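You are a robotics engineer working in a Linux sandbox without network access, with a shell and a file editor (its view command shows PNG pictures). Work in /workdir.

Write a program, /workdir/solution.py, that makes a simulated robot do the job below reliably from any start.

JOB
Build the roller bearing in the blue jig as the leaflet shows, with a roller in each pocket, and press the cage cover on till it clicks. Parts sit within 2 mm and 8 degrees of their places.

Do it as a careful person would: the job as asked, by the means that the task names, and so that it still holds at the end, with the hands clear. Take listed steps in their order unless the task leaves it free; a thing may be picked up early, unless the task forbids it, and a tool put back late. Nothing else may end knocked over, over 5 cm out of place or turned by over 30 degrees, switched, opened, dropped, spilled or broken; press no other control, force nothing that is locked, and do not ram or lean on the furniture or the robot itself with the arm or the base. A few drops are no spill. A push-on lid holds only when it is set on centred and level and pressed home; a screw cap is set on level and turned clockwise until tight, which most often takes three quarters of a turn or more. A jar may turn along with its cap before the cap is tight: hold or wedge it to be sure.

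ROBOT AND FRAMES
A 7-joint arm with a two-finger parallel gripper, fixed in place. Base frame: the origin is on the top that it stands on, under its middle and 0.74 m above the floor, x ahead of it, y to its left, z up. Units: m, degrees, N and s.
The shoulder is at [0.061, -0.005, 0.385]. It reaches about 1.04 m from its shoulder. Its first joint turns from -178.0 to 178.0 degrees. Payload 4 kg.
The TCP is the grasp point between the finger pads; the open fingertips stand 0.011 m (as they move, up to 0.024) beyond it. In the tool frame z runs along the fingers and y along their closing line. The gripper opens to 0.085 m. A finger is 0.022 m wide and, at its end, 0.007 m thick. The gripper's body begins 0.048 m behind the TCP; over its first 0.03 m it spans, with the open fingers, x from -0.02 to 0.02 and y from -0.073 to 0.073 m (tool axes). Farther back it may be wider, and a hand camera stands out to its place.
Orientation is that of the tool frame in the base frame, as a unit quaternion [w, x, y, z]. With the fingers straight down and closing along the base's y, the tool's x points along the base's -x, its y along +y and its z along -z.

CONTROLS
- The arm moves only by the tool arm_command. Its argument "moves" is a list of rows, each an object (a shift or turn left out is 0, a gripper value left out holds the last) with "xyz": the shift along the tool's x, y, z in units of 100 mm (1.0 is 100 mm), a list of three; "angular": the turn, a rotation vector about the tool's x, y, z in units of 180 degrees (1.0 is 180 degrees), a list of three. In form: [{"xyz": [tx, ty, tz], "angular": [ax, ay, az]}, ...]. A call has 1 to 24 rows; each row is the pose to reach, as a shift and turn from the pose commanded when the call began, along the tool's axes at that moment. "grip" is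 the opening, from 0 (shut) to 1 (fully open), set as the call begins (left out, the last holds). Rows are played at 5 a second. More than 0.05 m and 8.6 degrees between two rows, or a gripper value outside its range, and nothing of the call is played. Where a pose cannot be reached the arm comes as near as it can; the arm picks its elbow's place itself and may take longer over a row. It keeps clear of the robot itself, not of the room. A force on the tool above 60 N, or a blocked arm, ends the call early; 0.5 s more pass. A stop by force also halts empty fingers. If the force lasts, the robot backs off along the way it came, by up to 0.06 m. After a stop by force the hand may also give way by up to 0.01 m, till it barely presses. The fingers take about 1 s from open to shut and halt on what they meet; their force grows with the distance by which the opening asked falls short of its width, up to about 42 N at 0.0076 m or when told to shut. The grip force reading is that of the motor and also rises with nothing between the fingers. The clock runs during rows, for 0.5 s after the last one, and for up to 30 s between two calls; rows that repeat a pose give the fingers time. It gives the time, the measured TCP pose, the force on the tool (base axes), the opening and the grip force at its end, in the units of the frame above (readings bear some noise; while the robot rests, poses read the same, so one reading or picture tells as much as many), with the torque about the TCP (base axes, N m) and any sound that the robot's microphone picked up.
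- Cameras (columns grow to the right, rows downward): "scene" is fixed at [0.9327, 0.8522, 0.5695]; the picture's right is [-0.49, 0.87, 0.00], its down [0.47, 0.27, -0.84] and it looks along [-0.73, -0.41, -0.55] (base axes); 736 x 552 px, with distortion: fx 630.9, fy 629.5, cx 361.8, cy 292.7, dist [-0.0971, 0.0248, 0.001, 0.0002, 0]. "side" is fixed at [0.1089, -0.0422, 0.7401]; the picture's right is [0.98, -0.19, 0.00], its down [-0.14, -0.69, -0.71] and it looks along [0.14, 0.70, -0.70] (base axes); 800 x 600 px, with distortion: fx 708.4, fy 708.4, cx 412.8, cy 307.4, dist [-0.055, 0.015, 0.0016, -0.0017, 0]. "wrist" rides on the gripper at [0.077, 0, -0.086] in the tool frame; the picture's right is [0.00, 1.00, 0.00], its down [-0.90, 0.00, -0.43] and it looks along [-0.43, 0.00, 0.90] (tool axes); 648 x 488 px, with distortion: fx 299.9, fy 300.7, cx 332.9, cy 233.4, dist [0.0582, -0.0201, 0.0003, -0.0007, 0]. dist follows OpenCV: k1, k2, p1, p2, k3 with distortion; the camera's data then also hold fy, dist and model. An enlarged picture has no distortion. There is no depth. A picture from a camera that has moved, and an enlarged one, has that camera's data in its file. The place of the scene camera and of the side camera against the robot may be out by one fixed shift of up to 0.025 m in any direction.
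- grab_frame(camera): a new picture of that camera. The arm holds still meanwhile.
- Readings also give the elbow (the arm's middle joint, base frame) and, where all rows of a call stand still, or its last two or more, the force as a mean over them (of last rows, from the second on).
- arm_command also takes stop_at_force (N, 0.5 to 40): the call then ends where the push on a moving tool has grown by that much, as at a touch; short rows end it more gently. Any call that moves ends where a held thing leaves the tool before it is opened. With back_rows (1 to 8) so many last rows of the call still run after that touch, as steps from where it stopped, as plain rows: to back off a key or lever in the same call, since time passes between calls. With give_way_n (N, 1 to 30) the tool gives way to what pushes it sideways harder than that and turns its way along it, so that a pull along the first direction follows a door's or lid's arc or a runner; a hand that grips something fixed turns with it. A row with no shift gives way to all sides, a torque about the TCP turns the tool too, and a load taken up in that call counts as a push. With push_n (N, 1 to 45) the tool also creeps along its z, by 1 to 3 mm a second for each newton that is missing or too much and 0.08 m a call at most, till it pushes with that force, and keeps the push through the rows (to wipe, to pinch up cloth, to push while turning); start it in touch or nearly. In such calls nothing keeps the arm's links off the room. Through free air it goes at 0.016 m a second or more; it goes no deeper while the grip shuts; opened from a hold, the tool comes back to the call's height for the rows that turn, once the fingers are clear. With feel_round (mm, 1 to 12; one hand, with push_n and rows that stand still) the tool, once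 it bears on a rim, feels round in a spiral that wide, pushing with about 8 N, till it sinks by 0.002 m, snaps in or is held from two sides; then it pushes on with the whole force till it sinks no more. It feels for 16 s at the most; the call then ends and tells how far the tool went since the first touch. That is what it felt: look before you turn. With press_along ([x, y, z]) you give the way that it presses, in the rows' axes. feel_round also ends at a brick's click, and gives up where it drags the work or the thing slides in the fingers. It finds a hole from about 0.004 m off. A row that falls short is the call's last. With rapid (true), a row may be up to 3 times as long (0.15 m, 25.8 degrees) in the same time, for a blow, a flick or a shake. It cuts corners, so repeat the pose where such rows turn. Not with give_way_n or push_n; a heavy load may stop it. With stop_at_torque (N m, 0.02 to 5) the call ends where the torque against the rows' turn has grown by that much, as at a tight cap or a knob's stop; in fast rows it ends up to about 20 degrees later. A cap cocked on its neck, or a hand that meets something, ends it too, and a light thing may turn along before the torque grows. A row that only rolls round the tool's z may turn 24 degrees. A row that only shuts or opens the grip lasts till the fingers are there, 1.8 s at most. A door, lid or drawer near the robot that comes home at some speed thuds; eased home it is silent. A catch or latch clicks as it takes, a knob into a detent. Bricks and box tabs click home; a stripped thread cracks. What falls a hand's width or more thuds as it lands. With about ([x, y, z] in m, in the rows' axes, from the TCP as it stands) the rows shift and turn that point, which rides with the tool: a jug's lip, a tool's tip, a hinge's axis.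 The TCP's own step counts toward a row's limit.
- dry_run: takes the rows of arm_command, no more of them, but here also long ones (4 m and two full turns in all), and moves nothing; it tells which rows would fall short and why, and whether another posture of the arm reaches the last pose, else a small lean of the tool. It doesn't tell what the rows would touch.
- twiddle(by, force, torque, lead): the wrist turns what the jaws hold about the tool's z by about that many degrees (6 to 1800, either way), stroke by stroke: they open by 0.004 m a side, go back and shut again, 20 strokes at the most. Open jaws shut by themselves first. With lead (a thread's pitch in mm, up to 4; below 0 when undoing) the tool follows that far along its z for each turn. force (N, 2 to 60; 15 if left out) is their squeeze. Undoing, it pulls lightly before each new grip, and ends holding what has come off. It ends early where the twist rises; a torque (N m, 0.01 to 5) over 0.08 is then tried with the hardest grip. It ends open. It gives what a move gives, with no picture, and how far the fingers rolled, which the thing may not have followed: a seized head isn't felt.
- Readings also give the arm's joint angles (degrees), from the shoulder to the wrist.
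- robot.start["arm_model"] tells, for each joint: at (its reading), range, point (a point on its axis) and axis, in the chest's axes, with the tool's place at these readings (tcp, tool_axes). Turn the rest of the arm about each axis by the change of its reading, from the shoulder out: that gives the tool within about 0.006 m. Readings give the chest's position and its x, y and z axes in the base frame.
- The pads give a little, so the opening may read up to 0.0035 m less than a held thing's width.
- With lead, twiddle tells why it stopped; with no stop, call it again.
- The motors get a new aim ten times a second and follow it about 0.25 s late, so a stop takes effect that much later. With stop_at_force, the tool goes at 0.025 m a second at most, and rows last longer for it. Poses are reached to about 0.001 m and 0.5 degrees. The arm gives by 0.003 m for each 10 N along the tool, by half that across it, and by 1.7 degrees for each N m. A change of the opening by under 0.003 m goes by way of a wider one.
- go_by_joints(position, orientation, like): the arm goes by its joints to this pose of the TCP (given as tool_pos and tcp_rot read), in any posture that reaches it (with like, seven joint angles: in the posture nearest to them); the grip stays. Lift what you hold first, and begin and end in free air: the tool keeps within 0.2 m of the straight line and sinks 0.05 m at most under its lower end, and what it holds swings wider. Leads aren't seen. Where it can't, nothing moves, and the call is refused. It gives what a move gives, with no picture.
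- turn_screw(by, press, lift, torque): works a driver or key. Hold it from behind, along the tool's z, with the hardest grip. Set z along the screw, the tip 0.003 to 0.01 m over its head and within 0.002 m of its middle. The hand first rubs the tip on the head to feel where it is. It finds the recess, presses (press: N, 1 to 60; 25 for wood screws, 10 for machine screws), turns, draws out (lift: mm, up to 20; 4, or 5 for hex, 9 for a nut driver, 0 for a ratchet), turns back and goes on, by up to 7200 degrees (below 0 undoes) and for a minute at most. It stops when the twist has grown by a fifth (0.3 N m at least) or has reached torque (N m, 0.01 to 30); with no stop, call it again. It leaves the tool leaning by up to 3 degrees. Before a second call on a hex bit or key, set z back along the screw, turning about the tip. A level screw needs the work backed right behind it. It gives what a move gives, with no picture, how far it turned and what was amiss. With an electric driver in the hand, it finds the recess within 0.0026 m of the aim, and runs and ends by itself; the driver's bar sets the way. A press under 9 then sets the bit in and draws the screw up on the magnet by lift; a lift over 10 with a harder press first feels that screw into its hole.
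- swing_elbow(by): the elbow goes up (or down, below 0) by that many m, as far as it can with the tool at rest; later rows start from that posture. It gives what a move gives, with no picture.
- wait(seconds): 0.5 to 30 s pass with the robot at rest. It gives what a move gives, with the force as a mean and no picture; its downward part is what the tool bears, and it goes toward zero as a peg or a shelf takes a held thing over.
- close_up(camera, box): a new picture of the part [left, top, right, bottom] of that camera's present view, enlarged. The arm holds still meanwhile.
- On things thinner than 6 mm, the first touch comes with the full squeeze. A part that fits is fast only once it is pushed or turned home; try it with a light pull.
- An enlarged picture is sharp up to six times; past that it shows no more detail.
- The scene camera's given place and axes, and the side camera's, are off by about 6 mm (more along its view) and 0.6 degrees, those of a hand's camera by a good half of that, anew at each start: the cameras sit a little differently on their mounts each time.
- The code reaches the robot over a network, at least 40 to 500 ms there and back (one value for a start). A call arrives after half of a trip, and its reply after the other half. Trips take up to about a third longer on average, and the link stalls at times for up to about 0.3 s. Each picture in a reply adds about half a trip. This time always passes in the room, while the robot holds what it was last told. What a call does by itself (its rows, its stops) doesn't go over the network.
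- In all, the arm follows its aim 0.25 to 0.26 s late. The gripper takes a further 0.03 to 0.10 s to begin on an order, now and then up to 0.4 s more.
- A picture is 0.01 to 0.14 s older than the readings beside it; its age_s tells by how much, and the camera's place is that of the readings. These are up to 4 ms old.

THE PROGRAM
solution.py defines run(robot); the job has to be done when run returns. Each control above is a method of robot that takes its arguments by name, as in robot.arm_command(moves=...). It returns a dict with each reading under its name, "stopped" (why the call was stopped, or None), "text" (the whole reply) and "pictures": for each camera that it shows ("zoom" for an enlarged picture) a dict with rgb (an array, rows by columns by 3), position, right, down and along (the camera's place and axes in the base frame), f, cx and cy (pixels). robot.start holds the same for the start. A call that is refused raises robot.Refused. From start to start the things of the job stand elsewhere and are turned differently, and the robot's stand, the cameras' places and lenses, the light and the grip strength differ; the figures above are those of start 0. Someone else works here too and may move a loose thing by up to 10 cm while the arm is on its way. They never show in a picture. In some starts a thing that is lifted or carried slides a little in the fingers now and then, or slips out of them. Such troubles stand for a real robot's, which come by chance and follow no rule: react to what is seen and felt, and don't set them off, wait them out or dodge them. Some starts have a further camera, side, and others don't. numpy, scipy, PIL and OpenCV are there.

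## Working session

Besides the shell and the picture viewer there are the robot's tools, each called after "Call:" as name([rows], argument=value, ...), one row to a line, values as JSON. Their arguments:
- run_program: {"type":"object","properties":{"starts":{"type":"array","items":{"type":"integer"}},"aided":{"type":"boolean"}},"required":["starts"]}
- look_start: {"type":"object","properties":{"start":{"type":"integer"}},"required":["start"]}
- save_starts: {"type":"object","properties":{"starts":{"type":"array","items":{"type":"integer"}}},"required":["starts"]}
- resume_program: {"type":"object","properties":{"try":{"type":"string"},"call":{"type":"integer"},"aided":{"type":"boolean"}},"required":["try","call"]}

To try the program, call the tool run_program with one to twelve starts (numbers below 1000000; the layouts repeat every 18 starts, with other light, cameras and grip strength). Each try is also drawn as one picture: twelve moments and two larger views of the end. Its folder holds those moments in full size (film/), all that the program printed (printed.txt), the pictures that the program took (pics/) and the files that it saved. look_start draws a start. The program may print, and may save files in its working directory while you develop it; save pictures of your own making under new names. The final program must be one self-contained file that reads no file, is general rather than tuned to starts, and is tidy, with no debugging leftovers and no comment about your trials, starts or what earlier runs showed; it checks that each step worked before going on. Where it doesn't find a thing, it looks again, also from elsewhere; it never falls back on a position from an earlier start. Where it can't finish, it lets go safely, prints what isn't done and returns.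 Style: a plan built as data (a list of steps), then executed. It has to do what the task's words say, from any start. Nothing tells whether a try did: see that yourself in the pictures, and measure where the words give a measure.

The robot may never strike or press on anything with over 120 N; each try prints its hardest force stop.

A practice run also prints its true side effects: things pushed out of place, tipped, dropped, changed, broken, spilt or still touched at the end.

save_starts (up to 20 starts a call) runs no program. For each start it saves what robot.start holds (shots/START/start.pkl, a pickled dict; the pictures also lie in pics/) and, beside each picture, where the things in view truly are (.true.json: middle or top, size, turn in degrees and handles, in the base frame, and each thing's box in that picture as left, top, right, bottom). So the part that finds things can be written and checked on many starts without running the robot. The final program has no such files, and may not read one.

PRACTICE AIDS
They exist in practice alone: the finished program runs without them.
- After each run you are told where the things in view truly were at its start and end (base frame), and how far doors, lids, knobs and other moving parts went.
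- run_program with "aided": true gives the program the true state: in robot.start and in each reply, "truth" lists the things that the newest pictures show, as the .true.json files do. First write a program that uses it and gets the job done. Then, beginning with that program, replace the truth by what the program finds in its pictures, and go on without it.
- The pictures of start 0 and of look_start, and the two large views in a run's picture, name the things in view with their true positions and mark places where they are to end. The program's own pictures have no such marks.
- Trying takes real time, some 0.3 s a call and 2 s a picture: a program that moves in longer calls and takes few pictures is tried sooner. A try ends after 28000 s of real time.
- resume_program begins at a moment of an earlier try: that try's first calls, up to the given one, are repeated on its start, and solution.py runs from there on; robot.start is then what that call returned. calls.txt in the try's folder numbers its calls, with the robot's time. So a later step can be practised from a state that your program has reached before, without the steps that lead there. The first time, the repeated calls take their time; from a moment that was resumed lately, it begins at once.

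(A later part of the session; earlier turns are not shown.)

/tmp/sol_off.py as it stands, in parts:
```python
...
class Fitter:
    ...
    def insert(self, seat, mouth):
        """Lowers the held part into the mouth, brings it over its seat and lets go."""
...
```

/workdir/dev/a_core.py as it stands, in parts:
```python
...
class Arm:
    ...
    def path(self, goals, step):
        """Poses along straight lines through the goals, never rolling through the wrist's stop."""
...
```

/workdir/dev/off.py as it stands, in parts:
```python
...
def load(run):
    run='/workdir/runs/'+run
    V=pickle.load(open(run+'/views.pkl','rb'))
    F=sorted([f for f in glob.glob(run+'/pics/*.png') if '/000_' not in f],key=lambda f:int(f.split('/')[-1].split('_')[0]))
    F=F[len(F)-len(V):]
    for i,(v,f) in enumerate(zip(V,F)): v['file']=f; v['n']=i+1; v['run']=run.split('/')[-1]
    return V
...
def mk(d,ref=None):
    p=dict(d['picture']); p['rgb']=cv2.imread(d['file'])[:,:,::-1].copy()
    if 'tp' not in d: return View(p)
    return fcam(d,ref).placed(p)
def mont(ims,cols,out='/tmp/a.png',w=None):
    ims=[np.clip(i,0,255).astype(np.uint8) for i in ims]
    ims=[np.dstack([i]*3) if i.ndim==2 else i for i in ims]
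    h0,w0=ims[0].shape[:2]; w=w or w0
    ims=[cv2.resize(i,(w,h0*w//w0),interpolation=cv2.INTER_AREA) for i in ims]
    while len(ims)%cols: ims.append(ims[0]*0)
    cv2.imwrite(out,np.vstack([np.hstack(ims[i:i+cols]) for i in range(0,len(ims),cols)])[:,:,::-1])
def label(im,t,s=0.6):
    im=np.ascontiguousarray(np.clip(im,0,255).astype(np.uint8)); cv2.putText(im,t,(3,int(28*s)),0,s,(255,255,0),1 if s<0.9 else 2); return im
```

```bash
cd /workdir && cat dev/c_jig.py dev/d_bench.py
```

```text
# ---------------------------------------------------------------- the jig

JIG_MARKS = np.array([[0, 0, 24.8], [64, 44, 10.6], [-64, 44, 10.6], [-64, -44, 10.6], [64, -44, 10.6]]) * MM
MARK_RADII = np.array([12.8, 5.7, 5.7, 5.7, 5.7]) * MM


def blueness(rgb):
    return (rgb[..., 2] - rgb[..., 0]) / (rgb[..., 2] + rgb[..., 0] + 30)


def blue_plates(view):
    """Blue patches about as large as the jig, each with how far its size is off."""
    step = 2 * MM
    grid = level_grid(10 * MM * Z, 0.95, step)
    colours, seen = view.sample(grid)
    blue = blueness(colours)
    plates = []
    for level in (0.2, 0.28, 0.36):
        mask = seen & (blue > np.median(blue[seen]) + level)
        mask = cv2.morphologyEx(mask.astype(np.uint8), cv2.MORPH_OPEN, np.ones((3, 3), np.uint8))
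        for outline in cv2.findContours(mask, cv2.RETR_EXTERNAL, cv2.CHAIN_APPROX_SIMPLE)[0]:
            (column, row), sides, angle = cv2.minAreaRect(outline)
            if min(sides) * step < 0.06:
                continue
            misfit = np.abs(np.log(np.sort(sides)[::-1] * step / JIG.sides)).sum()
            misfit += 1 - cv2.contourArea(outline) / np.prod(sides)
            centre = at_height(grid[0, 0] + step * (column * X + row * Y), 0.0)
            plates.append((misfit, standing(JIG, centre, (angle + 90 * (sides[0] < sides[1])) * DEG)))
    return sorted((plate for plate in plates if plate[0] < 0.9), key=lambda plate: plate[0])


def find_mark(view, point, radius):
    """The pixel at the middle of a bolt head or the peg: a patch near the point that is not blue."""
    step = 0.2 * MM
    grid = level_grid(point, radius + 14 * MM, step)
    colours, seen = view.sample(grid)
    blue = blueness(cv2.GaussianBlur(colours, (0, 0), 1.0))
    plate = np.percentile(blue, 75)
    solid = cv2.morphologyEx((blue < 0.5 * plate).astype(np.uint8), cv2.MORPH_OPEN,
                             cv2.getStructuringElement(cv2.MORPH_ELLIPSE, (21, 21)))
    count, labels = cv2.connectedComponents(solid)
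    found = []
    for label in range(1, count):
        patch = labels == label
        middle = grid[patch].mean(0)
        size = np.sqrt(patch.sum() / np.pi) * step
        whole = seen[patch].all() and patch[1:-1, 1:-1].sum() == patch.sum()
        if whole and abs(size / radius - 1) < 0.2 and apart(grid[patch], middle).max() < 1.3 * size:
            found.append(middle)
    return view.project(min(found, key=lambda middle: apart(middle, point))) if found else None


def calibrate(camera, views, jig):
    """Corrects the camera's mount and the views by the jig's five marks; returns the jig."""
    sightings = []
    for view in views:
        peg = find_mark(view, jig.place(JIG_MARKS[0]), MARK_RADII[0])
        shift = 0 if peg is None else view.on_plane(peg, JIG_MARKS[0, 2]) - jig.place(JIG_MARKS[0])
        for mark, radius in zip(JIG_MARKS, MARK_RADII):
            pixel = find_mark(view, jig.place(mark) + shift, radius)
            if pixel is not None:
                sightings.append((view, mark, (pixel - view.centre) / view.focal))
    if len(sightings) < 2 * len(views):
        raise Trouble("the jig's peg and bolts were not seen")

    def moved(change):
        return replace(jig, centre=jig.centre + at_height(change[6:8], 0.0), axes=turn(change[8] * Z) @ jig.axes)

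    def errors(change):
        misses = []
        for view, mark, flat in sightings:
            local = ((moved(change).place(mark) - view.position) @ view.axes - change[:3]) @ turn(change[3:6])
            misses.append((local[:2] - flat * local[2]) / (0.15 * MM))
        return np.concatenate([*misses, change[:3] / (4 * MM), change[3:6] / (0.5 * DEG)])

    fit = least_squares(errors, np.zeros(9), loss="soft_l1", x_scale=MM)
    fit = least_squares(errors, fit.x, loss="cauchy", f_scale=1.5, x_scale=MM)
    debug("calib", len(sightings), fit.x[:3] / MM, fit.x[3:6] / DEG, np.median(np.abs(fit.fun)) * 0.15, moved(fit.x).centre / MM, bearing_of(moved(fit.x).axes[:, 0]) / DEG)
    if np.median(np.abs(fit.fun)) > 2.5:
        raise Trouble("the views of the jig do not agree")
    camera.offset = camera.offset + camera.mount @ fit.x[:3]
    camera.mount = camera.mount @ turn(fit.x[3:6])
    return moved(fit.x)


# ---------------------------------------------------------------- what is where on the bench

WORK_RADIUS = 0.58
# How each kind is looked for: the map, the height at which it is read, and the score of a clear sighting.
SEARCHES = ((OUTER_RING, face_map, 28 * MM, 0.35),
            (CAGE, ring_map, 10 * MM, 0.36), (CAGE, patch_map, 25 * MM, 0.6),
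            (ROLLER, face_map, 20 * MM, 0.48), (ROLLER, patch_map, 12 * MM, 0.55),
            (INNER_RING, face_map, 33 * MM, 0.32), (INNER_RING, patch_map, 28 * MM, 0.6),
            (COVER, face_map, 6 * MM, 0.26))


def tall_points(views):
    """Points on whatever stands higher than the parts, such as the leaflet."""
    sift, matcher = cv2.SIFT_create(contrastThreshold=0.015), cv2.BFMatcher()
    features = []
    for view in views:
        grey = cv2.cvtColor(view.rgb.astype(np.uint8), cv2.COLOR_RGB2GRAY)
        keys, codes = sift.detectAndCompute(grey, (view.valid > 0.99).astype(np.uint8))
        if len(keys) > 2:
            features.append((view.position, view.rays(np.array([key.pt for key in keys])), codes))
    points = [np.empty((0, 3))]
    for (eye, rays, codes), (other_eye, other_rays, other_codes) in combinations(features, 2):
        base = other_eye - eye
        if norm(base) > 0.15:
            continue
        pairs = np.array([(best.queryIdx, best.trainIdx) for best, second in matcher.knnMatch(codes, other_codes, 2)
                          if best.distance < 0.85 * second.distance], int).reshape(-1, 2)
        a, b = rays[pairs[:, 0]], other_rays[pairs[:, 1]]
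        across = np.cross(a, b)
        depth = np.sum(np.cross(base, b) * across, 1) / np.maximum(norm(across) ** 2, 1e-9)
        good = (np.abs(unit(across) @ base) < 1.5 * MM) & (norm(across) > 0.08) & (depth > 0.1) & (depth < 0.9)
        points.append((eye + depth[:, None] * a)[good])
    points = np.vstack(points)
    points = points[(points[:, 2] > 60 * MM) & (points[:, 2] < 0.3)]
    points = np.unique(np.round(points / (6 * MM)), axis=0) * 6 * MM
    return points[cKDTree(points).query_ball_point(points, 35 * MM, return_length=True) > 3]


def find_slab(views, kind, centre, half, step=2 * MM):
    """The best match for a pale rectangular thing that lies on the bench."""
    grid = level_grid(at_height(centre, kind.height), half + kind.radius, step).astype(np.float32)
    field, count = 0, 0.5
    for view in views:
        colours, seen = view.sample(grid)
        field, count = field + edge_field(colours, kind) * seen, count + seen
    field = field / count
    near = apart(grid, centre) <= half
    offsets, normals, _ = face_edges(kind)
    found = []
    for yaw in np.arange(0, 180, 2.5) * DEG:
        score = correlate(field, offsets @ turn(-yaw * Z), (normals @ turn(-yaw * Z)).T, step) * near
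        foot = at_height(grid.reshape(-1, 3)[score.argmax()], 0.0).astype(float)
        found.append(replace(standing(kind, foot, yaw), match=score.max()))
    best = max(found, key=lambda slab: slab.match)
    return replace(refine(views, best, (2, 2, 0, 0, 0, 2), windows=(4, 3, 2)), match=best.match)


def surface(thing):
    """Points all over a thing."""
    kind = thing.kind
    heights = np.arange(kind.height, 0, -4 * MM)[:, None, None] * Z
    if kind.sides:
        x, y = (np.linspace(-side / 2, side / 2, int(side / (3 * MM)) + 2) for side in kind.sides)
        top = x[:, None, None] * X + y[None, :, None] * Y
        rim = np.vstack([top[0], top[-1], top[:, 0], top[:, -1]])
        top = top[::2, ::2]
    else:
        rim = kind.radius * spokes(int(kind.radius / (0.5 * MM)) + 6)
        top = np.arange(0, 1, 5 * MM / kind.radius)[:, None, None] * rim[::2]
    return thing.place(np.vstack([(rim + heights).reshape(-1, 3), top.reshape(-1, 3) + kind.height * Z]))


class Bench:
    """The jig, the wooden stands, the parts sighted round them and the parts fitted so far."""

    def __init__(self, jig):
        self.jig = jig
        self.centre = jig.foot
        self.yaw = bearing_of(jig.axes[:, 0])
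        self.fittings = [standing(NEST, self.centre)]
        self.fittings += [standing(BOLT, at_height(jig.place(mark), 0.0)) for mark in JIG_MARKS[1:]]
        self.stands, self.sighted, self.fitted = [], [], []
        self.tall = np.empty((0, 3))
        self.ground = []

    @property
    def middle(self):
        return np.mean([thing.centre for thing in [self.jig, *self.stands[:1]]], 0)

    def survey(self, views):
        """Renews all sightings; a sighting's match is above 1 where it is clear."""
        self.tall = np.vstack([self.tall, tall_points(views)])
        for view, point in product(views, self.tall):
            if view.pixel_size(point) > 0.2 * MM:
                view.hide(point + 20 * MM * spokes(8) @ view.axes.T)
        board = find_slab(views, BOARD, self.centre, WORK_RADIUS)
        self.stands = [board] if board.match > 0.35 else []
        covers = peaks(views, face_map, COVER, at_height(self.centre, RIBS.height + COVER.height), WORK_RADIUS)
        blocks = [find_slab(views, BLOCK, point, 15 * MM) for _, point in covers[:5]]
        block = max(blocks, key=lambda slab: slab.match, default=None)
        debug("board", board.centre / MM, bearing_of(board.axes[:, 0]) / DEG, board.match, [(round(b.match, 2), b.centre[:2] / MM, round(bearing_of(b.axes[:, 0]) / DEG)) for b in blocks[:2]], len(self.tall))
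        if block and block.match > 0.22:
            self.stands += [block, standing(RIBS, block.foot, bearing_of(block.axes[:, 0]))]
        sightings = []
        for (kind, scorer, height, clear), support in product(SEARCHES, [None, self.jig, *self.stands]):
            middle, half, level = ((support.centre, support.kind.radius + kind.radius, support.kind.height)
                                   if support else (self.centre, WORK_RADIUS, 0.0))
            for score, point in peaks(views, scorer, kind, at_height(middle, level + height), half)[:25]:
                if score > 0.55 * clear and (support is None or support.beside(point) < 3 * MM):
                    sightings.append(replace(standing(kind, at_height(point, level)), match=score / clear))
        self.sighted = []
        for part in sorted(sightings, key=lambda part: -part.match - (part.kind is CAGE and part.match > 1)):
            if self.is_new(part):
                self.sighted.append(part)
        self.ground += [part.centre for part in self.sighted if part.match > 1.2] + [s.centre for s in self.stands]

    def is_new(self, part):
        """Whether a sighting is not explained by something already known."""
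        known = self.fittings + [p for p in self.sighted if p.match > 1 or p.kind is part.kind]
        return (all(thing.beside(part.centre) > 0.7 * part.kind.radius for thing in known)
                and np.all(apart(self.tall, part.centre) > 35 * MM))

    def levels(self, point, reach):
        """The heights on which a thing within reach of the point could stand."""
        return sorted({0.0} | {s.kind.height for s in [self.jig, *self.stands] if s.beside(point) < reach})

    def obstacles(self, point, radius):
        """Points on the low things round the point, thinned out with the distance."""
        things = [self.jig, *self.fittings, *self.stands, *self.fitted]
        things += [part for part in self.sighted if part.match > 1]
        points = np.vstack([surface(thing) for thing in things])
        distance = apart(points, point)
        return points[(distance < radius + 25 * MM) | ((distance < 0.22) & (np.arange(len(points)) % 4 == 0))]

    def room(self, obstacles, position, axes, width):
        """How far the hand at this pose stays off the obstacles; zero if it is near the bench or anything tall."""
        def distance(points, boxes):
            local = (points - position) @ axes
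            outside = np.maximum(boxes[:, :1] - local, local - boxes[:, 1:])
            return norm(np.maximum(outside, 0)).min(initial=1.0)

        boxes = np.vstack([hand_boxes(width)[:2], hand_boxes(min(width + GAP, FULL_OPENING))])
        if lowest_point(boxes[6:], position, axes) < 8 * MM or distance(self.tall, boxes) < 25 * MM:
            return 0.0
        return distance(obstacles, boxes)

    def clearings(self):
        """Spots on the bench between the jig and the things seen on it, each with the room round it."""
        ends = np.array([self.centre, *self.ground]) * [1, 1, 0]
        spots = np.vstack([np.linspace(a, b, 7) for a, b in combinations(ends, 2)])
        spots = np.unique(np.round(spots / (15 * MM)), axis=0) * 15 * MM
        things = [self.jig, *self.stands, *(part for part in self.sighted if part.match > 0.8)]
        return spots, np.min([thing.beside(spots) for thing in things], 0)


# ---------------------------------------------------------------- grips

STEEP_TILTS = np.array([46, 50, 54, -37, -40, -44]) * DEG


@dataclass
class Grip:
    """A way to take a part, with the fingers closing level."""
    cost: float
    width: float
    yaw: float
    tilt: float
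    low: float     # height of the fingers' lowest corner over the part's middle
    ahead: float   # how far that corner lies beyond the part's middle, the way the fingers point

    def pose(self, part):
        axes = tool_axes(self.yaw, self.tilt)
        way = 1 if self.tilt >= 0 else -1
        corner = part.centre + self.low * Z + way * self.ahead * heading(self.yaw)
        return corner - axes @ [-way * FINGER_HALF_WIDTH, 0, fingertip(self.width)], axes


def pad_middle(tilt, height):
    """How far beyond its lowest corner the middle of a tilted pad lies, at this height over that corner."""
    slope = max(np.tan(abs(tilt)), 1e-6)
    return (min(height / slope, 2 * FINGER_HALF_WIDTH / np.cos(tilt) - height * slope) - height * slope) / 2


def righting_grips(part):
    """Grips of a lying part, tilted so far and so near one end that it can be swung upright and set down."""
    kind, along = part.kind, bearing_of(part.axis)
    low = -min(kind.radius - 0.8 * MM, 13 * MM)
    for yaw, tilt in product((along, along + np.pi), STEEP_TILTS):
        if not kind.back or tool_axes(yaw, tilt)[:, 2] @ part.axis < 0:
            ahead = kind.height / 2 - 2 * MM - 2 * FINGER_HALF_WIDTH * np.cos(tilt)
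            yield Grip(abs(wrap(tilt - 50 * DEG, 90 * DEG)), 2 * kind.radius, yaw, tilt, low, min(ahead, 0))


def grips(part):
    """All ways to take the part; those that need no second grip cost least."""
    kind, width = part.kind, 2 * part.kind.radius
    tilts = np.arange(-45, 56, 5) * DEG
    offsets = np.array([0, -2.5, 2.5, -5, 5, -7, 7] if kind is ROLLER else [0]) * MM
    if part.lying:
        yield from righting_grips(part)
        along, low = bearing_of(part.axis), -min(kind.radius - 0.8 * MM, 13 * MM)
        for quarter, tilt, offset in product(range(0, 4, 1 if kind is ROLLER else 2), tilts, offsets):
            yield Grip(6 + abs(tilt) + abs(offset) / (5 * MM), kind.height if quarter % 2 else width,
                       along + quarter * 90 * DEG, tilt, low, offset - pad_middle(tilt, -low))
        return
    yaws = np.arange(0, 2 * np.pi, POCKET_ANGLE if kind is CAGE and not part.inverted else 7.5 * DEG)
    for yaw, tilt, offset in product(yaws + bearing_of(part.axes[:, 0]), [*tilts, *STEEP_TILTS], offsets):
        askew = abs(part.axis @ heading(yaw + 90 * DEG))
        bite = min(kind.bite + 16 * MM * abs(np.sin(tilt)), kind.height - MM) + askew * kind.radius
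        cost = 3 * (tilt != 0) + 3 * abs(tilt) + abs(offset) / (5 * MM) + 25 * askew
        if part.inverted:
            # It is turned over in two swings, by way of lying on its side.
            cost = abs(wrap(tilt - 50 * DEG, 90 * DEG)) + 25 * askew if tilt in STEEP_TILTS else cost + 6
        for extra, depth in ((0, bite), (3, 0.55 * bite))[:1 if kind is COVER else 2]:
            yield Grip(cost + extra, width, yaw, tilt, kind.height / 2 - depth, offset - pad_middle(tilt, 0.7 * depth))
```

```bash
cd /workdir && cat dev/e_task.py
```

```text
# ---------------------------------------------------------------- the work

LOOKOUT = 0.32        # height of the TCP for views of the whole bench
CRUISE = 0.11         # height of the TCP on the way from one thing to the next
STANDOFF = 45 * MM    # from here the hand goes straight in along its fingers
SQUEEZE = 8 * MM
# Views of the jig for the calibration: roll and tilt in degrees, distance and sideways shift.
JIG_VIEWS = ((0, 0, 0.2, 0.1), (0, 0, 0.13, -0.1), (90, 0, 0.13, 0.08), (90, 0, 0.045, 0), (30, -15, 0.085, -0.05),
             (-30, 22, 0.1, 0.06), (-90, 0, 0.045, 0), (-90, 0, 0.13, -0.08))


class Fitter:
    """Carries out the steps of the plan."""

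    def __init__(self, robot):
        self.robot = robot
        self.arm = Arm(robot)
        self.camera = HandCamera(self.arm)
        self.bench = None
        self.held = None      # the part in the fingers, in the tool frame
        self.width = 0.0      # its width between them
        self.source = None    # the tool pose at which it was taken
        self.offered = None   # the step whose part has been brought over the jig
        self.setbacks = []    # sightings, once for each time that they have been followed in vain

    # ---- looking

    def overview(self, point, side=0.0):
        arm = self.arm
        azimuth = arm.azimuth(point)
        point = at_height(arm.shoulder, 0.0) + np.clip(apart(point, arm.shoulder), 0.3, 0.9) * heading(azimuth)
        position, axes = arm.leaned(point, tool_axes(azimuth, 12 * DEG), LOOKOUT)
        pose = arm.leaned(at_height(position + side * axes[:, 1], LOOKOUT), axes)
        arm.travel(*pose, LOOKOUT, opening=FULL_OPENING, exact=False)
        return self.camera.whole()

    def look_twice(self, point, radius, ahead, sides):
        """Enlarged pictures of the point from two places; shifts count towards the jig."""
        arm = self.arm
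        position, axes = arm.leaned(point, tool_axes(arm.azimuth(point)), ahead)
        across = axes[:, 1] * np.copysign(1, axes[:, 1] @ (self.bench.centre - point))
        views = []
        for side in sides:
            arm.travel(*arm.leaned(position + side * across, axes), CRUISE, opening=FULL_OPENING, exact=False)
            views.append(self.camera.close_up(point, radius))
        return views

    def find_jig(self):
        arm = self.arm
        plates = [plate for picture in self.robot.start["pictures"].values() for plate in blue_plates(View(picture))]
        spots = [jig.foot for _, jig in sorted(plates, key=lambda plate: plate[0])[:1]]
        spots += [arm.shoulder + 0.45 * heading(arm.azimuth(arm.aim) + by * DEG) for by in (0, 40, -40)]
        for spot in spots:
            plates = blue_plates(self.overview(spot))
            if plates and plates[0][0] < 0.3:
                break
        else:
            raise Trouble("no blue jig is in view")
        jig, views = plates[0][1], []
        for roll, tilt, ahead, side in JIG_VIEWS:
            axes = tool_axes(arm.azimuth(jig.foot) + roll * DEG, tilt * DEG)
            arm.move(arm.leaned(at_height(jig.foot, 20 * MM) + side * axes[:, 1], axes, ahead))
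            views.append(self.camera.close_up(at_height(jig.foot, 10 * MM), 95 * MM))
            tag(kind='calib', jig=(jig.foot, bearing_of(jig.axes[:, 0])))
        self.bench = Bench(calibrate(self.camera, views, jig))

    def survey(self):
        bench = self.bench
        outward = self.arm.azimuth(bench.centre)
        along = heading(outward + wrap(bench.yaw - outward, np.pi))
        spots = [bench.centre, bench.centre + 0.42 * along, *(bench.centre + 0.27 * spokes(6) @ turn(-outward * Z))]
        views = []
        for spot, side in product(spots, (-0.03, 0.03)):
            views.append(self.overview(spot, side))
            tag(kind='survey', jig=(bench.centre, bench.yaw))
        self.arm.move(self.arm.leaned(at_height(bench.centre, LOOKOUT), tool_axes(outward)))
        bench.survey(views)
        debug("sighted", [(p.kind.name, round(float(p.match), 2), (p.foot / MM).round().tolist()) for p in bench.sighted[:18]])

    def examine(self, sighting):
        """Measures a sighted part from close by; None if no such part is there."""
        kind, reach = sighting.kind, 15 * MM
        views = self.look_twice(sighting.centre, kind.radius + 2 * reach, 0.1, (0.06, 0.0))
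        grounds = [at_height(sighting.centre, level) for level in self.bench.levels(sighting.centre, reach)]
        part = recognise(views, kind, grounds, reach)
        tag(kind='examine', sighting=(kind.name, grounds))
        debug("examined", part)
        return part if part.match > RECOGNISED else None

    def find(self, kind):
        """The part of this kind that is next to be taken."""
        bench = self.bench

        def promise(sighting):
            failures = sum(other.kind is kind and apart(other.centre, sighting.centre) < 15 * MM
                           for other in self.setbacks)
            return min(sighting.match, 1.2) - apart(sighting.centre, bench.middle) - 0.15 * failures

        for sighting in sorted((part for part in bench.sighted if part.kind is kind), key=promise)[:-3:-1]:
            self.setbacks.append(sighting)
            part = self.examine(sighting)
            if part:
                bench.sighted = [other for other in bench.sighted
                                 if other is not sighting and part.beside(other.centre) > 0]
                return part
            self.setbacks += [sighting] * 3
        raise Trouble(f"no {kind.name} was found")

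    # ---- taking and setting down

    def choose(self, choices, obstacles):
        """Of (cost, poses, width, result) choices, the result that is cheapest, within reach and clear."""
        arm, best, lowest = self.arm, None, np.inf
        choices = [(cost + 0.3 * abs(arm.roll(*poses[0])), poses, *rest) for cost, poses, *rest in choices
                   if arm.overreach(*poses[0]) == 0]
        for cost, poses, width, result in sorted(choices, key=lambda choice: choice[0]):
            if cost >= lowest:
                break
            way = [(position - back * axes[:, 2], axes)
                   for position, axes in poses for back in (STANDOFF, 0.3 * STANDOFF, 0.0)]
            if not all(arm.reaches(*pose) for pose in way):
                continue
            room = min(self.bench.room(obstacles, *pose, width) for pose in way)
            cost += 2.5 * max(4 - room / MM, 0)
            if room > MM and cost < lowest and arm.can_follow(way[:3]):
                best, lowest = result, cost
        debug("chosen", lowest, best)
        return best

    def take(self, part):
        """Grips the part and lifts it."""
        arm, kind = self.arm, part.kind
        choices = [(grip.cost, [grip.pose(part)], grip.width, grip) for grip in grips(part)]
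        grip = self.choose(choices, self.bench.obstacles(part.centre, kind.radius))
        if grip is None:
            raise Trouble(f"the hand cannot get at the {kind.name}")
        position, axes = grip.pose(part)
        arm.travel(position - STANDOFF * axes[:, 2], axes, CRUISE, opening=grip.width + GAP)
        part = measure([self.camera.close_up(part.centre, kind.radius + 15 * MM)], part)
        debug("last look", part)
        if part.match < 0.7 * RECOGNISED:
            raise Trouble(f"the {kind.name} is no longer where it was")
        position, _ = self.source = grip.pose(part)
        arm.feel(position, step=3 * MM)
        if norm(arm.position - position) > 3 * MM:
            raise Trouble(f"the fingers met something beside the {kind.name}")
        self.width = grip.width
        arm.grip(grip.width - SQUEEZE)
        self.held = part.relative_to(arm.position, arm.axes)
        debug("gripped", arm.opening / MM, arm.reply["grip_force"], (arm.position - position) / MM, self.held.centre / MM, arm.reply["force"])
        if not self.holding():
            raise Trouble(f"the fingers missed the {kind.name}")
        part = replace(part, centre=part.centre - self.held.centre[1] * arm.axes[:, 1])
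        seen = measure([self.camera.close_up(part.centre, kind.radius + 12 * MM)], part)
        debug("in grip", seen)
        self.held = (seen if seen.match > RECOGNISED else part).relative_to(arm.position, arm.axes)
        tag(kind='hand', held=(kind.name, self.held.centre, self.held.axes))
        lifted = arm.aim + 6 * MM * Z
        arm.move(arm.leaned(lifted, axes), arm.leaned(lifted - 0.7 * STANDOFF * axes[:, 2], axes), step=10 * MM)

    def holding(self):
        return self.held is not None and -4.5 * MM < self.arm.opening - self.width < 2 * MM

    def measure_held(self):
        """Measures the part anew in the fingers, where it may have slid down; tells whether it is made out."""
        arm, kind = self.arm, self.held.kind
        if not self.holding():
            raise Trouble(f"the {kind.name} has left the fingers")
        part = self.held.carried(arm.position, arm.axes)
        view = self.camera.close_up(part.centre, kind.radius + 14 * MM)
        tag(kind='hand', held=(kind.name, self.held.centre, self.held.axes))
        fits = []
        for drop, pivot in product(range(0, 10, 1), [0] if kind is ROLLER else [0, -6, 6]):
            guess = Part(kind, part.centre - drop * MM * Z, turn(pivot * DEG * arm.axes[:, 1]) @ part.axes)
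            fit = refine([view], guess, GRIPPED)
            fits.append((fit.match - 0.02 * norm(fit.centre - part.centre) / MM, fit))
        fit = max(fits, key=lambda scored: scored[0])[1]
        debug("held", arm.opening / MM, self.held.centre / MM, (fit.centre - part.centre) / MM, fit)
        if fit.match > RECOGNISED:
            self.held = fit.relative_to(arm.position, arm.axes)
        return fit.match > RECOGNISED

    def can_stand(self):
        """Whether the held part's underside can be turned to the bench."""
        along = self.held.axis[2]
        return (-along if self.held.kind.back else abs(along)) > np.cos(58 * DEG)

    def resting_pose(self, ground, yaw):
        """The tool pose at which the held part stands on this point or, if it cannot stand, lies there."""
        held = self.held
        if self.can_stand() or abs(held.axis[2]) > np.cos(32 * DEG):
            down, height = held.axis * np.sign(held.axis[2]), held.kind.height / 2
        else:
            down, height = unit(Z - held.axis * held.axis[2]), held.kind.radius
        axes = tool_axes(yaw) @ turn(swing(down, Z))
        return ground + height * Z - axes @ held.centre, axes

    def release(self):
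        """Opens the fingers a little and draws them back."""
        self.arm.grip(max(self.width, self.arm.opening) + GAP)
        self.held = None
        self.arm.back_off(STANDOFF)

    def parking_choices(self):
        """Free spots for the held part from which the next grip can be made."""
        arm, kind = self.arm, self.held.kind
        for spot, room in zip(*self.bench.clearings()):
            if room < kind.radius + 22 * MM or not 0.3 < apart(spot, arm.shoulder) < 0.66:
                continue
            cost = 2 * apart(spot, arm.aim) + 60 * max(kind.radius + 45 * MM - room, 0)
            for yaw in arm.azimuth(spot) + np.arange(-90, 91, 45) * DEG:
                pose = self.resting_pose(spot, yaw)
                part = self.held.carried(*pose)
                if not part.lying:
                    yield cost, [pose], self.width, (spot, yaw)
                for grip in righting_grips(part) if part.lying else ():
                    yield cost + 10 * grip.cost, [pose, grip.pose(part)], self.width, (spot, yaw)

    def park(self):
        """Sets the held part down where it can be gripped better; returns it as a sighting."""
        arm, bench, kind = self.arm, self.bench, self.held.kind
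        choice = self.choose(self.parking_choices(), bench.obstacles(bench.centre, WORK_RADIUS))
        if choice is None:
            raise Trouble(f"there is no free spot for the {kind.name}")
        spot, yaw = choice
        arm.travel(*arm.leaned(*self.resting_pose(spot + 38 * MM * Z, yaw)), CRUISE)
        self.measure_held()
        arm.feel(self.resting_pose(spot + 3 * MM * Z, yaw)[0], step=3 * MM)
        arm.feel(self.resting_pose(spot - 4 * MM * Z, yaw)[0], step=0.6 * MM, force=2.5)
        part = self.held.carried(arm.position, arm.axes)
        debug("parked", part, spot / MM)
        if part.centre[2] - part.half_height > 8 * MM:
            bench.sighted.append(replace(standing(kind, spot), match=2.0))
            raise Trouble(f"something is in the way under the {kind.name}")
        self.release()
        return part

    def put_back(self):
        """Sets the held part down where it was taken."""
        position, axes = self.source
        self.arm.travel(position - STANDOFF * axes[:, 2], axes, CRUISE)
        self.arm.feel(position)
        self.release()

    def fetch(self, kind):
        """Takes such a part, setting it down and gripping it anew until it is held by its top."""
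        part = self.find(kind)
        for _ in range(5):
            self.take(part)
            if not part.lying and self.can_stand() and self.shortfall() < kind.sink:
                return
            part = self.examine(self.park())
            if part is None:
                raise Trouble(f"the {kind.name} is not where it was set down")
        raise Trouble(f"the {kind.name} cannot be gripped by its top")

    # ---- fitting

    def shortfall(self):
        """How far over its seat the held part still is when the fingers are down on the rim."""
        kind = self.held.kind
        position, axes = self.resting_pose(kind.seat * Z, 0.0)
        rim = NEST.height if kind is OUTER_RING else OUTER_RING.seat + OUTER_RING.height
        return rim + 0.5 * MM - lowest_point(hand_boxes(self.width)[:2], position, axes)

    def insert(self, seat, mouth):
        """Lowers the held part into the mouth, brings it over its seat and lets go."""
        arm, bench, kind = self.arm, self.bench, seat.kind
        top = max(thing.centre[2] + thing.half_height for thing in bench.fittings + bench.fitted)

        def pose(yaw, place, height):
            if kind is CAGE:
                axes = self.resting_pose(place, yaw)[1]
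                yaw += wrap(bench.yaw - bearing_of(axes @ self.held.axes[:, 0]), POCKET_ANGLE)
            return self.resting_pose(at_height(place, height), yaw)

        # A pocket forgives more along its radius, which is the way that the camera judges worse.
        yaws = bearing_of(seat.centre - bench.centre) + np.arange(0, 360, 180 if kind is ROLLER else 30) * DEG
        heights = kind.seat + max(self.shortfall(), 0.0) + 4 * MM, top + 15 * MM
        choices = [(0.0, [pose(yaw, mouth, height) for height in heights], self.width, yaw) for yaw in yaws]
        yaw = self.choose(choices, bench.obstacles(mouth, kind.radius))
        if yaw is None:
            raise Trouble(f"the hand cannot bring the {kind.name} to its seat")
        arm.travel(*pose(yaw, mouth, top + 15 * MM), CRUISE)
        if not self.measure_held():
            raise Trouble(f"the {kind.name} is not made out in the fingers")
        arm.move(pose(yaw, mouth, top + 3 * MM), step=6 * MM)
        debug("over", (arm.position - pose(yaw, mouth, top + 3 * MM)[0]) / MM)
        depth = kind.seat + max(self.shortfall(), 0.0)
        entered = pose(yaw, mouth, depth + 2 * MM)[0]
        arm.feel(entered, force=5)
        debug("lowered", (arm.position - entered) / MM, arm.reply["force"], (depth - kind.seat) / MM)
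        if arm.position[2] > entered[2] + 1.5 * MM and self.holding():
            arm.push_down(8, feel_round=3, press_along=(-arm.aim_axes[2]).tolist())
            debug("felt round", (arm.position - entered) / MM, arm.reply["force"])
        if arm.position[2] > entered[2] + 1.5 * MM:
            raise Trouble(f"the {kind.name} does not go in")
        # A roller that is in its pocket takes the cage along, back into line with the jig.
        above = pose(yaw, seat.centre, depth + 1.5 * MM)[0]
        if apart(arm.position, above) > MM:
            arm.feel(above, step=MM, force=10)
        arm.feel(above - 2.5 * MM * Z, force=5)
        debug("down", (arm.position - above) / MM, arm.reply["force"])
        self.release()

    def inspect(self, seat):
        """Looks whether the part sits in its seat, and how the cage is turned."""
        bench, kind = self.bench, seat.kind
        views = self.look_twice(at_height(bench.centre, 45 * MM), 46 * MM, 65 * MM, (-0.05, 0.05))
        if kind in (CAGE, ROLLER):
            foot = at_height(bench.centre, CAGE.seat)
            guesses = [standing(CAGE, foot, bench.yaw + by * DEG) for by in range(-21, 22, 3)]
            cage = measure(views, slide(views, guesses, 3 * MM), FREE)
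            debug("inspect", cage, (cage.centre - bench.centre) / MM)
            if cage.match > RECOGNISED:
                bench.cage = cage
        part = cage if kind is CAGE else measure(views, slide(views, [seat], 6 * MM), FREE)
        proud = part.centre[2] + part.half_height - kind.seat - kind.height
        debug("inspect", part, (part.centre - seat.centre) / MM, proud / MM)
        return part.match > RECOGNISED and -3 * MM < proud < (3.5 if kind is COVER else 2) * MM

    def press(self, seat, force, **options):
        """Presses on a part's top with the fingertips; tells whether that is at its proper height."""
        arm, kind = self.arm, seat.kind
        opening = 2 * kind.face[0] + 1.5 * MM
        home = seat.foot + (kind.height + fingertip(opening)) * Z
        arm.travel(home + 25 * MM * Z, tool_axes(arm.azimuth(home)), CRUISE, opening=opening)
        arm.feel(home - 2 * MM * Z, step=MM)
        debug("touch", (arm.position[2] - home[2]) / MM, arm.sounds)
        if -1.5 * MM < arm.position[2] - home[2] < 10 * MM:
            arm.push_down(force, **options)
        proud = arm.position[2] - home[2]
        debug("pressed", force, proud / MM, arm.sounds)
        # The robot takes the parting of fingers and part for a slip and may end this move early.
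        arm.play([(arm.aim + 12 * MM * Z, arm.aim_axes)])
        arm.back_off(STANDOFF)
        return abs(proud) < 1.2 * MM

    def fit(self, kind, pocket=0):
        """Brings one part into its seat."""
        bench = self.bench
        offset = PITCH_RADIUS * heading(pocket * POCKET_ANGLE) if kind is ROLLER else np.zeros(3)
        seat = standing(kind, bench.jig.place(offset + kind.seat * Z), bench.yaw)
        if self.offered != (kind, pocket) or not self.inspect(seat):
            self.fetch(kind)
            self.offered = kind, pocket
            self.insert(seat, bench.cage.place(offset) if kind is ROLLER else seat.foot)
            if not self.inspect(seat):
                self.press(seat, 8, feel_round=2)
                if not self.inspect(seat):
                    raise Trouble(f"the {kind.name} does not sit in its place")
        bench.fitted.append(seat)

    def press_cover(self):
        """Presses harder and harder until the cover has clicked."""
        for force in (15, 30, 45):
            home = self.press(self.bench.fitted[-1], force)
            if home and any(word in sound for sound in self.arm.sounds for word in ("click", "snap")):
                return
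        raise Trouble("the cover does not click")

    def let_go(self):
        """Frees the hand after an attempt that failed."""
        if self.held and not self.holding():
            self.release()
        elif self.arm.aim[2] < CRUISE - 10 * MM:
            self.arm.back_off(STANDOFF)
        if self.held:
            try:
                self.park()
            except Trouble:
                self.put_back() if self.holding() else self.release()

    def start_afresh(self):
        self.let_go()
        if self.bench and self.bench.ground:
            self.survey()

    def withdraw(self):
        self.let_go()
        self.arm.move(self.arm.leaned(at_height(self.arm.aim, 0.25), self.arm.aim_axes), exact=False)


# ---------------------------------------------------------------- the plan

@dataclass(frozen=True)
class Step:
    name: str
    action: Callable
    arguments: tuple = ()
    attempts: int = 6


PLAN = [
    Step("find the jig", Fitter.find_jig, attempts=3),
    Step("find the parts", Fitter.survey, attempts=3),
    Step("set the outer ring in the jig", Fitter.fit, (OUTER_RING,)),
    Step("set the cage in the outer ring", Fitter.fit, (CAGE,)),
    *(Step(f"put a roller in pocket {pocket + 1}", Fitter.fit, (ROLLER, pocket)) for pocket in range(POCKETS)),
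    Step("set the inner ring between the rollers", Fitter.fit, (INNER_RING,)),
    Step("lay the cover on the cage", Fitter.fit, (COVER,)),
    Step("press the cover on till it clicks", Fitter.press_cover, attempts=2),
    Step("take the hand clear", Fitter.withdraw, attempts=3),
]


def carry_out(step, fitter):
    """Tries a step until it has worked; tells whether it has."""
    for attempt in range(step.attempts):
        try:
            debug("STEP", step.name, attempt)
            if attempt:
                fitter.start_afresh()
            step.action(fitter, *step.arguments)
            return True
        except (Trouble, fitter.robot.Refused) as trouble:
            debug("TROUBLE", trouble)
            print(f"{step.name}: {trouble}")
    return False


def run(robot):
    fitter = Fitter(robot)
    for index, step in enumerate(PLAN):
        if not carry_out(step, fitter):
            carry_out(PLAN[-1], fitter)
            print("Not done: " + "; ".join(rest.name for rest in PLAN[index:-1] or [step]))
            return
    print("The bearing is built.")
```

```bash
cd /workdir && cat dev/z_dev.py dev/off.py build.sh tr.sh sq.sh dev/exp1.txt; ls runs | tail -30
```

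```text
# ---- development only
import pickle, traceback
np.set_printoptions(suppress=True, linewidth=200, precision=2)
_LOG = []
_VIEWS = []
_N = [0, 0]
_NM = {'outer ring': 'outer ring', 'cage': 'brass cage', 'roller': 'steel roller', 'inner ring': 'inner ring', 'cage cover': 'bronze cage cover'}
def _fmt(x):
    if isinstance(x, (float, np.floating)): return f"{x:.2f}"
    if isinstance(x, Part):
        s = f"<{x.kind.name} {x.centre / MM} " + (f"lying {bearing_of(x.axis) / DEG:.1f}" if x.lying else f"tilt {norm(x.axis[:2]) / DEG:.1f}") + (f" yaw {bearing_of(x.axes[:, 0]) / DEG % 45:.1f}" if x.kind is CAGE else "") + f" m {x.match:.2f}"
        T = [t for t in (_VIEWS[-1].get('truth') or []) if t['name'] == _NM.get(x.kind.name)]
        if T:
            t = min(T, key=lambda t: norm(np.array(t['centre']) - x.centre))
            s += f" err {((x.centre - t['centre']) / MM).round(1)}" + (f" tyaw {t['yaw'] % 45:.1f}" if x.kind is CAGE else "") + (f" ttilt {t['tilt']}" if t['tilt'] else "")
        return s + ">"
    return str(x)
def debug(*a):
    _LOG.append(f"[{_N[0]}|v{len(_VIEWS)}] " + " ".join(_fmt(x) for x in a).replace('np.float64', '').replace('array', ''))
def tag(**k):
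    _VIEWS[-1].update(k)
class Rec:
    def __init__(s, robot):
        s.r = robot; s.start = robot.start; s.Refused = robot.Refused; s.log = [('start', {}, s.strip(robot.start))]
    def strip(s, r):
        d = dict(r); d['pictures'] = {c: {k: v for k, v in p.items() if k != 'rgb'} for c, p in (r.get('pictures') or {}).items()}; return d
    def __getattr__(s, n):
        f = getattr(s.r, n)
        def g(**k):
            r = f(**k); s.log.append((n, k, s.strip(r))); _N[0] += 1
            for c, p in s.log[-1][2]['pictures'].items():
                _VIEWS.append(dict(picture=p, call=_N[0], truth=r.get('truth'), camera=k.get('camera')))
            if n == 'dry_run' and 'every row is in reach' not in r['text']: debug('DRY', r['text'][:300])
            if n in ('arm_command', 'wait'):
                extra = r['text'].split('chest axes')[1].split('\n')[1:]
                extra += [l for l in r['text'].split('chest axes')[0].split('\n') if l.split(':')[0] not in ('time_s','tool_pos','tcp_rot','force','mean force','wrist_torque','grip_width','grip_force','joint angles','elbow',"joints allow a turn about the tool's z of",'chest position','')]
                extra = [e[:40] if 'as much as was asked' in e else e for e in extra]
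                if extra: debug('  reply:', extra, r['tool_pos'], r['force'])
            return r
        return g
_placed = HandCamera.placed
def _placed2(self, picture):
    v = _placed(self, picture)
    if picture is not self.lens:
        _VIEWS[-1].update(tp=self.arm.position, tR=self.arm.axes, opening=self.arm.opening, offset=self.offset, mount=self.mount)
    return v
HandCamera.placed = _placed2
_run = run
def run(robot):
    robot = Rec(robot)
    try:
        _run(robot)
    except Exception:
        debug(traceback.format_exc()); print(traceback.format_exc()[-600:])
    finally:
        pickle.dump(robot.log, open('log.pkl', 'wb')); pickle.dump(_VIEWS, open('views.pkl', 'wb'))
        open('debug.txt', 'w').write('\n'.join(_LOG) + '\n')
import sys,pickle,glob,os
import numpy as np, cv2
src=''.join(open(f).read() for f in sorted(glob.glob('/workdir/dev/[a-y]_*.py')))
open('/tmp/sol_off.py','w').write(src+'\nVERB=[True]\ndef debug(*a):\n    if VERB[0]: print(*a)\ndef tag(**k): pass\n')
sys.path.insert(0,'/tmp'); sys.dont_write_bytecode=True
from sol_off import *
import sol_off
np.set_printoptions(suppress=True,linewidth=200,precision=2)
def load(run):
    run='/workdir/runs/'+run
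    V=pickle.load(open(run+'/views.pkl','rb'))
    F=sorted([f for f in glob.glob(run+'/pics/*.png') if '/000_' not in f],key=lambda f:int(f.split('/')[-1].split('_')[0]))
    F=F[len(F)-len(V):]
    for i,(v,f) in enumerate(zip(V,F)): v['file']=f; v['n']=i+1; v['run']=run.split('/')[-1]
    return V
class FA: pass
def fcam(d,ref=None):
    ref=ref or d
    c=HandCamera.__new__(HandCamera); a=FA(); a.position=d['tp']; a.axes=d['tR']; a.opening=d['opening']; c.arm=a; c.offset=ref['offset']; c.mount=ref['mount']; return c
def mk(d,ref=None):
    p=dict(d['picture']); p['rgb']=cv2.imread(d['file'])[:,:,::-1].copy()
    if 'tp' not in d: return View(p)
    return fcam(d,ref).placed(p)
def mont(ims,cols,out='/tmp/a.png',w=None):
    ims=[np.clip(i,0,255).astype(np.uint8) for i in ims]
    ims=[np.dstack([i]*3) if i.ndim==2 else i for i in ims]
    h0,w0=ims[0].shape[:2]; w=w or w0
    ims=[cv2.resize(i,(w,h0*w//w0),interpolation=cv2.INTER_AREA) for i in ims]
    while len(ims)%cols: ims.append(ims[0]*0)
    cv2.imwrite(out,np.vstack([np.hstack(ims[i:i+cols]) for i in range(0,len(ims),cols)])[:,:,::-1])
def label(im,t,s=0.6):
    im=np.ascontiguousarray(np.clip(im,0,255).astype(np.uint8)); cv2.putText(im,t,(3,int(28*s)),0,s,(255,255,0),1 if s<0.9 else 2); return im
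cd /workdir; cat dev/a_core.py dev/b_parts.py dev/c_jig.py dev/d_bench.py dev/e_task.py dev/z_dev.py > solution.py; python3 -B -c "import solution"
# usage: tr.sh run before after width
for d in $1; do echo "== $d"; grep -v "sighted\|\] board\|STEP" $d/debug.txt | grep -B${2:-3} -A${3:-0} "TROUBLE\|Traceback" | sed 's/Grip(cost=([0-9.]*), //; s/\(\.[0-9][0-9][0-9]\)[0-9]*/\1/g; s/; the commanded pose is now the measured one//; s/  */ /g' | cut -c1-${4:-200} | head -${5:-40}; done
sed 's/Grip(cost=([0-9.e-]*), //; s/\(\.[0-9][0-9][0-9]\)[0-9]*/\1/g; s/; the commanded pose is now the measured one//; s/  */ /g' | cut -c1-${1:-170}

def run(robot):
    global grips
    f = Fitter(robot); f.find_jig(); f.survey(); arm = f.arm
    normal, stand = grips, Fitter.can_stand
    def shots(p):
        for c in ('scene', 'side'):
            if c in robot.start['pictures']:
                v = View(robot.start['pictures'][c]); u = v.project(p)
                try: robot.close_up(camera=c, box=[int(u[0] - 60), int(u[1] - 45), int(u[0] + 60), int(u[1] + 45)]); tag(kind='shot')
                except robot.Refused: pass
    def steep(p):
        if p.lying: return righting_grips(replace(p, axes=p.axes @ turn(np.pi * Y)))
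        return [replace(g, cost=abs(wrap(g.tilt - 50 * DEG, 90 * DEG)) + 100 * g.low) for g in normal(p) if g.tilt in STEEP_TILTS]
    mode = int(robot.start['tool_pos'][1] > 0)
    for kind in (CAGE, OUTER_RING, INNER_RING, COVER):
        try:
            p = f.find(kind); grips = steep
            f.take(p)
            if kind is COVER:
                for roll in (-120, -40, 40, 120):
                    arm.travel(*arm.leaned(at_height(f.bench.centre, 0.16), tool_axes(arm.azimuth(f.bench.centre) + roll * DEG, 0)), 0.16); shots(arm.position)
                f.put_back(); continue
            Fitter.can_stand = lambda s: False
            s = f.park(); p = f.examine(s) or s
            if kind is OUTER_RING or (kind is CAGE and mode):
                f.take(p); Fitter.can_stand = lambda s: True
                s = f.park(); p = f.examine(s) or s
            f.bench.sighted.append(replace(p, match=2))
        except Trouble as e:
            debug('TROUBLE', e); f.let_go()
        finally:
            grips, Fitter.can_stand = normal, stand
    for step in PLAN[1:4] + PLAN[12:]:
        carry_out(replace(step, attempts=2), f)
005_start15
005_start8
006_start0
006_start1
006_start12
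006_start13
006_start15
006_start17
006_start3
006_start5
006_start8
006_start9
007_start0
007_start1
007_start5
007_start9
008_start10
008_start11
008_start12
008_start13
008_start14
008_start15
008_start16
008_start2
008_start3
008_start4
008_start7
008_start8
009_start2
009_start3
```

View /workdir/start0/pics/000_scene.png

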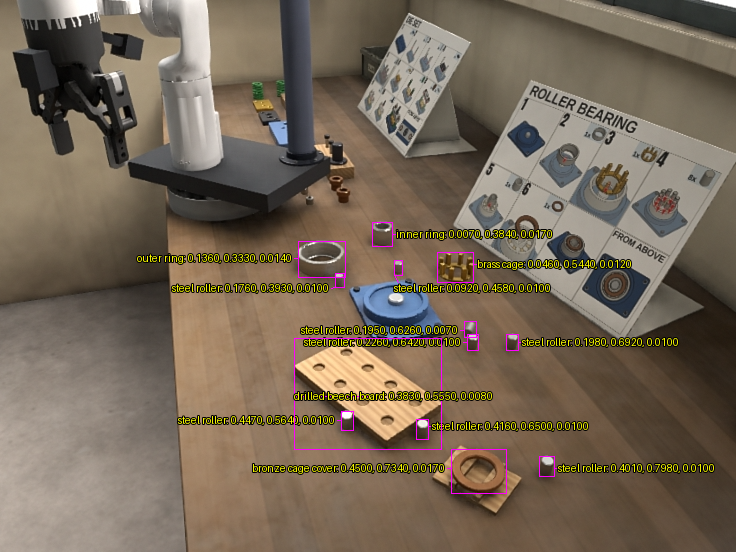

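```bash
cd /workdir && grep -n -B6 -A6 "met something" runs/009_start2/debug.txt | sh sq.sh 220; echo; tail -22 runs/009_start2/debug.txt | sh sq.sh 260
```

```text
121-[451|v120] inspect <inner ring [499.68 216.87 35.79] tilt 0.5 m 0.98 err [-0.3 -0.1 -1.2]> [-0.33 0.04 -0.71] -0.55
122-[451|v120] STEP lay the cover on the cage 0
123-[458|v122] level [0] <cage cover [883.55 155.84 17.06] tilt 0.0 m 0.80 err [-0.5 -0.2 0.1]>
124-[458|v122] examined <cage cover [883.55 155.84 17.06] tilt 0.0 m 0.80 err [-0.5 -0.2 0.1]>
125-[464|v122] chosen 4.71 width=0.058, yaw=(0.654), tilt=(0.523), low=(-0.002), ahead=(-0.002))
126-[467|v123] last look <cage cover [883.26 155.68 16.93] tilt 0.0 m 0.67 err [-0.7 -0.3 -0.1]>
127:[468|v123] TROUBLE the fingers met something beside the cage cover
128-[468|v123] STEP lay the cover on the cage 1
129-[522|v139] board [710.18 212.11 8. ] 0.04 0.78 [(np.float32(0.7), ([883.37, 156.62]), 165), (np.float32(0.05), ([872.61, 585. ]), 4)] 1135
130-[522|v139] sighted [('cage cover', 2.38, [885.0, 155.0, 6.0]), ('roller', 1.56, [611.0, 137.0, 0.0]), ('roller', 1.55, [512.0, 310.0, 0.0]), ('roller', 1.55, [664.0, 122.0, 0.0]), ('roller', 1.54, [473.0, 335.0, 0.0]
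131-[528|v141] level [0] <cage cover [883.47 155.77 16.69] tilt 0.0 m 0.84 err [-0.5 -0.2 -0.3]>
132-[528|v141] examined <cage cover [883.47 155.77 16.69] tilt 0.0 m 0.84 err [-0.5 -0.2 -0.3]>
133-[532|v141] chosen 4.75 width=0.058, yaw=(0.785), tilt=(0.523), low=(-0.002), ahead=(-0.002))

[562|v146] pressed 8 -2.50 []
[571|v148] inspect <cage cover [505.31 216.96 45.45] tilt 2.2 m 0.25 err [ 5.3 -0. 22.5]> [ 5.3 0.13 -1.55] -0.46
[571|v148] TROUBLE the cage cover does not sit in its place
[571|v148] STEP press the cover on till it clicks 0
[575|v148] touch -0.05 []
[576|v148] pressed 15 -0.25 []
[579|v148] SHORT [0.5 0.22 0.13] [0.5 0.22 0.13]
[583|v148] touch -0.05 []
[584|v148] pressed 30 -0.45 []
[586|v148] reply: ['stopped in row 3: the held thing left the tool'] [0.499, 0.217, 0.083] [1.0, 1.4, 0.3]
[586|v148] TROUBLE stopped in row 3: the held thing left the tool
[586|v148] STEP press the cover on till it clicks 1
[640|v164] board [710.35 212.3 8. ] 0.03 0.80 [(np.float32(0.12), ([501.75, 218.09]), 117), (np.float32(0.04), ([356.99, 108.85]), 116)] 1376
[640|v164] sighted [('roller', 1.59, [664.0, 122.0, 0.0]), ('roller', 1.58, [611.0, 137.0, 0.0]), ('roller', 1.57, [443.0, 320.0, 0.0]), ('roller', 1.55, [512.0, 310.0, 0.0]), ('roller', 1.54, [473.0, 335.0, 0.0]), ('roller', 1.54, [448.0, 251.0, 8.0]), ('roll
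[644|v164] touch -0.15 []
[645|v164] pressed 15 -0.25 []
[651|v164] reply: ['stopped in row 24: the force on the tool'] [0.500, 0.216, 0.076] [0.2, -1.2, -0.1]
[651|v164] touch -0.25 []
[652|v164] pressed 30 -0.55 []
[654|v164] reply: ['stopped in row 3: the held thing left the tool'] [0.500, 0.217, 0.082] [-0.2, 0.8, 1.0]
[654|v164] TROUBLE stopped in row 3: the held thing left the tool
[654|v164] STEP take the hand clear 0
```

```bash
cd /workdir && cat > /tmp/t1.py <<'E'
import sys; sys.path.insert(0,'dev')
from off import *
ims=[]
for run,ns in (('009_start2',[31,32,87,88,107,108]),('009_start3',[31,32])):
    V=load(run)
    for n in ns:
        ims.append(label(mk(V[n-1]).rgb,f"{run} {n}"))
mont(ims,4,w=400)
ims=[]
for run in ('009_start2','009_start3'):
    for d in load(run):
        if d.get('kind')=='shot': ims.append(label(mk(d).rgb,f"{run} {d['n']} {d['camera']}"))
print(len(ims)); mont(ims,4,'/tmp/b.png',w=400)
E
python3 /tmp/t1.py
```

```text
16
```

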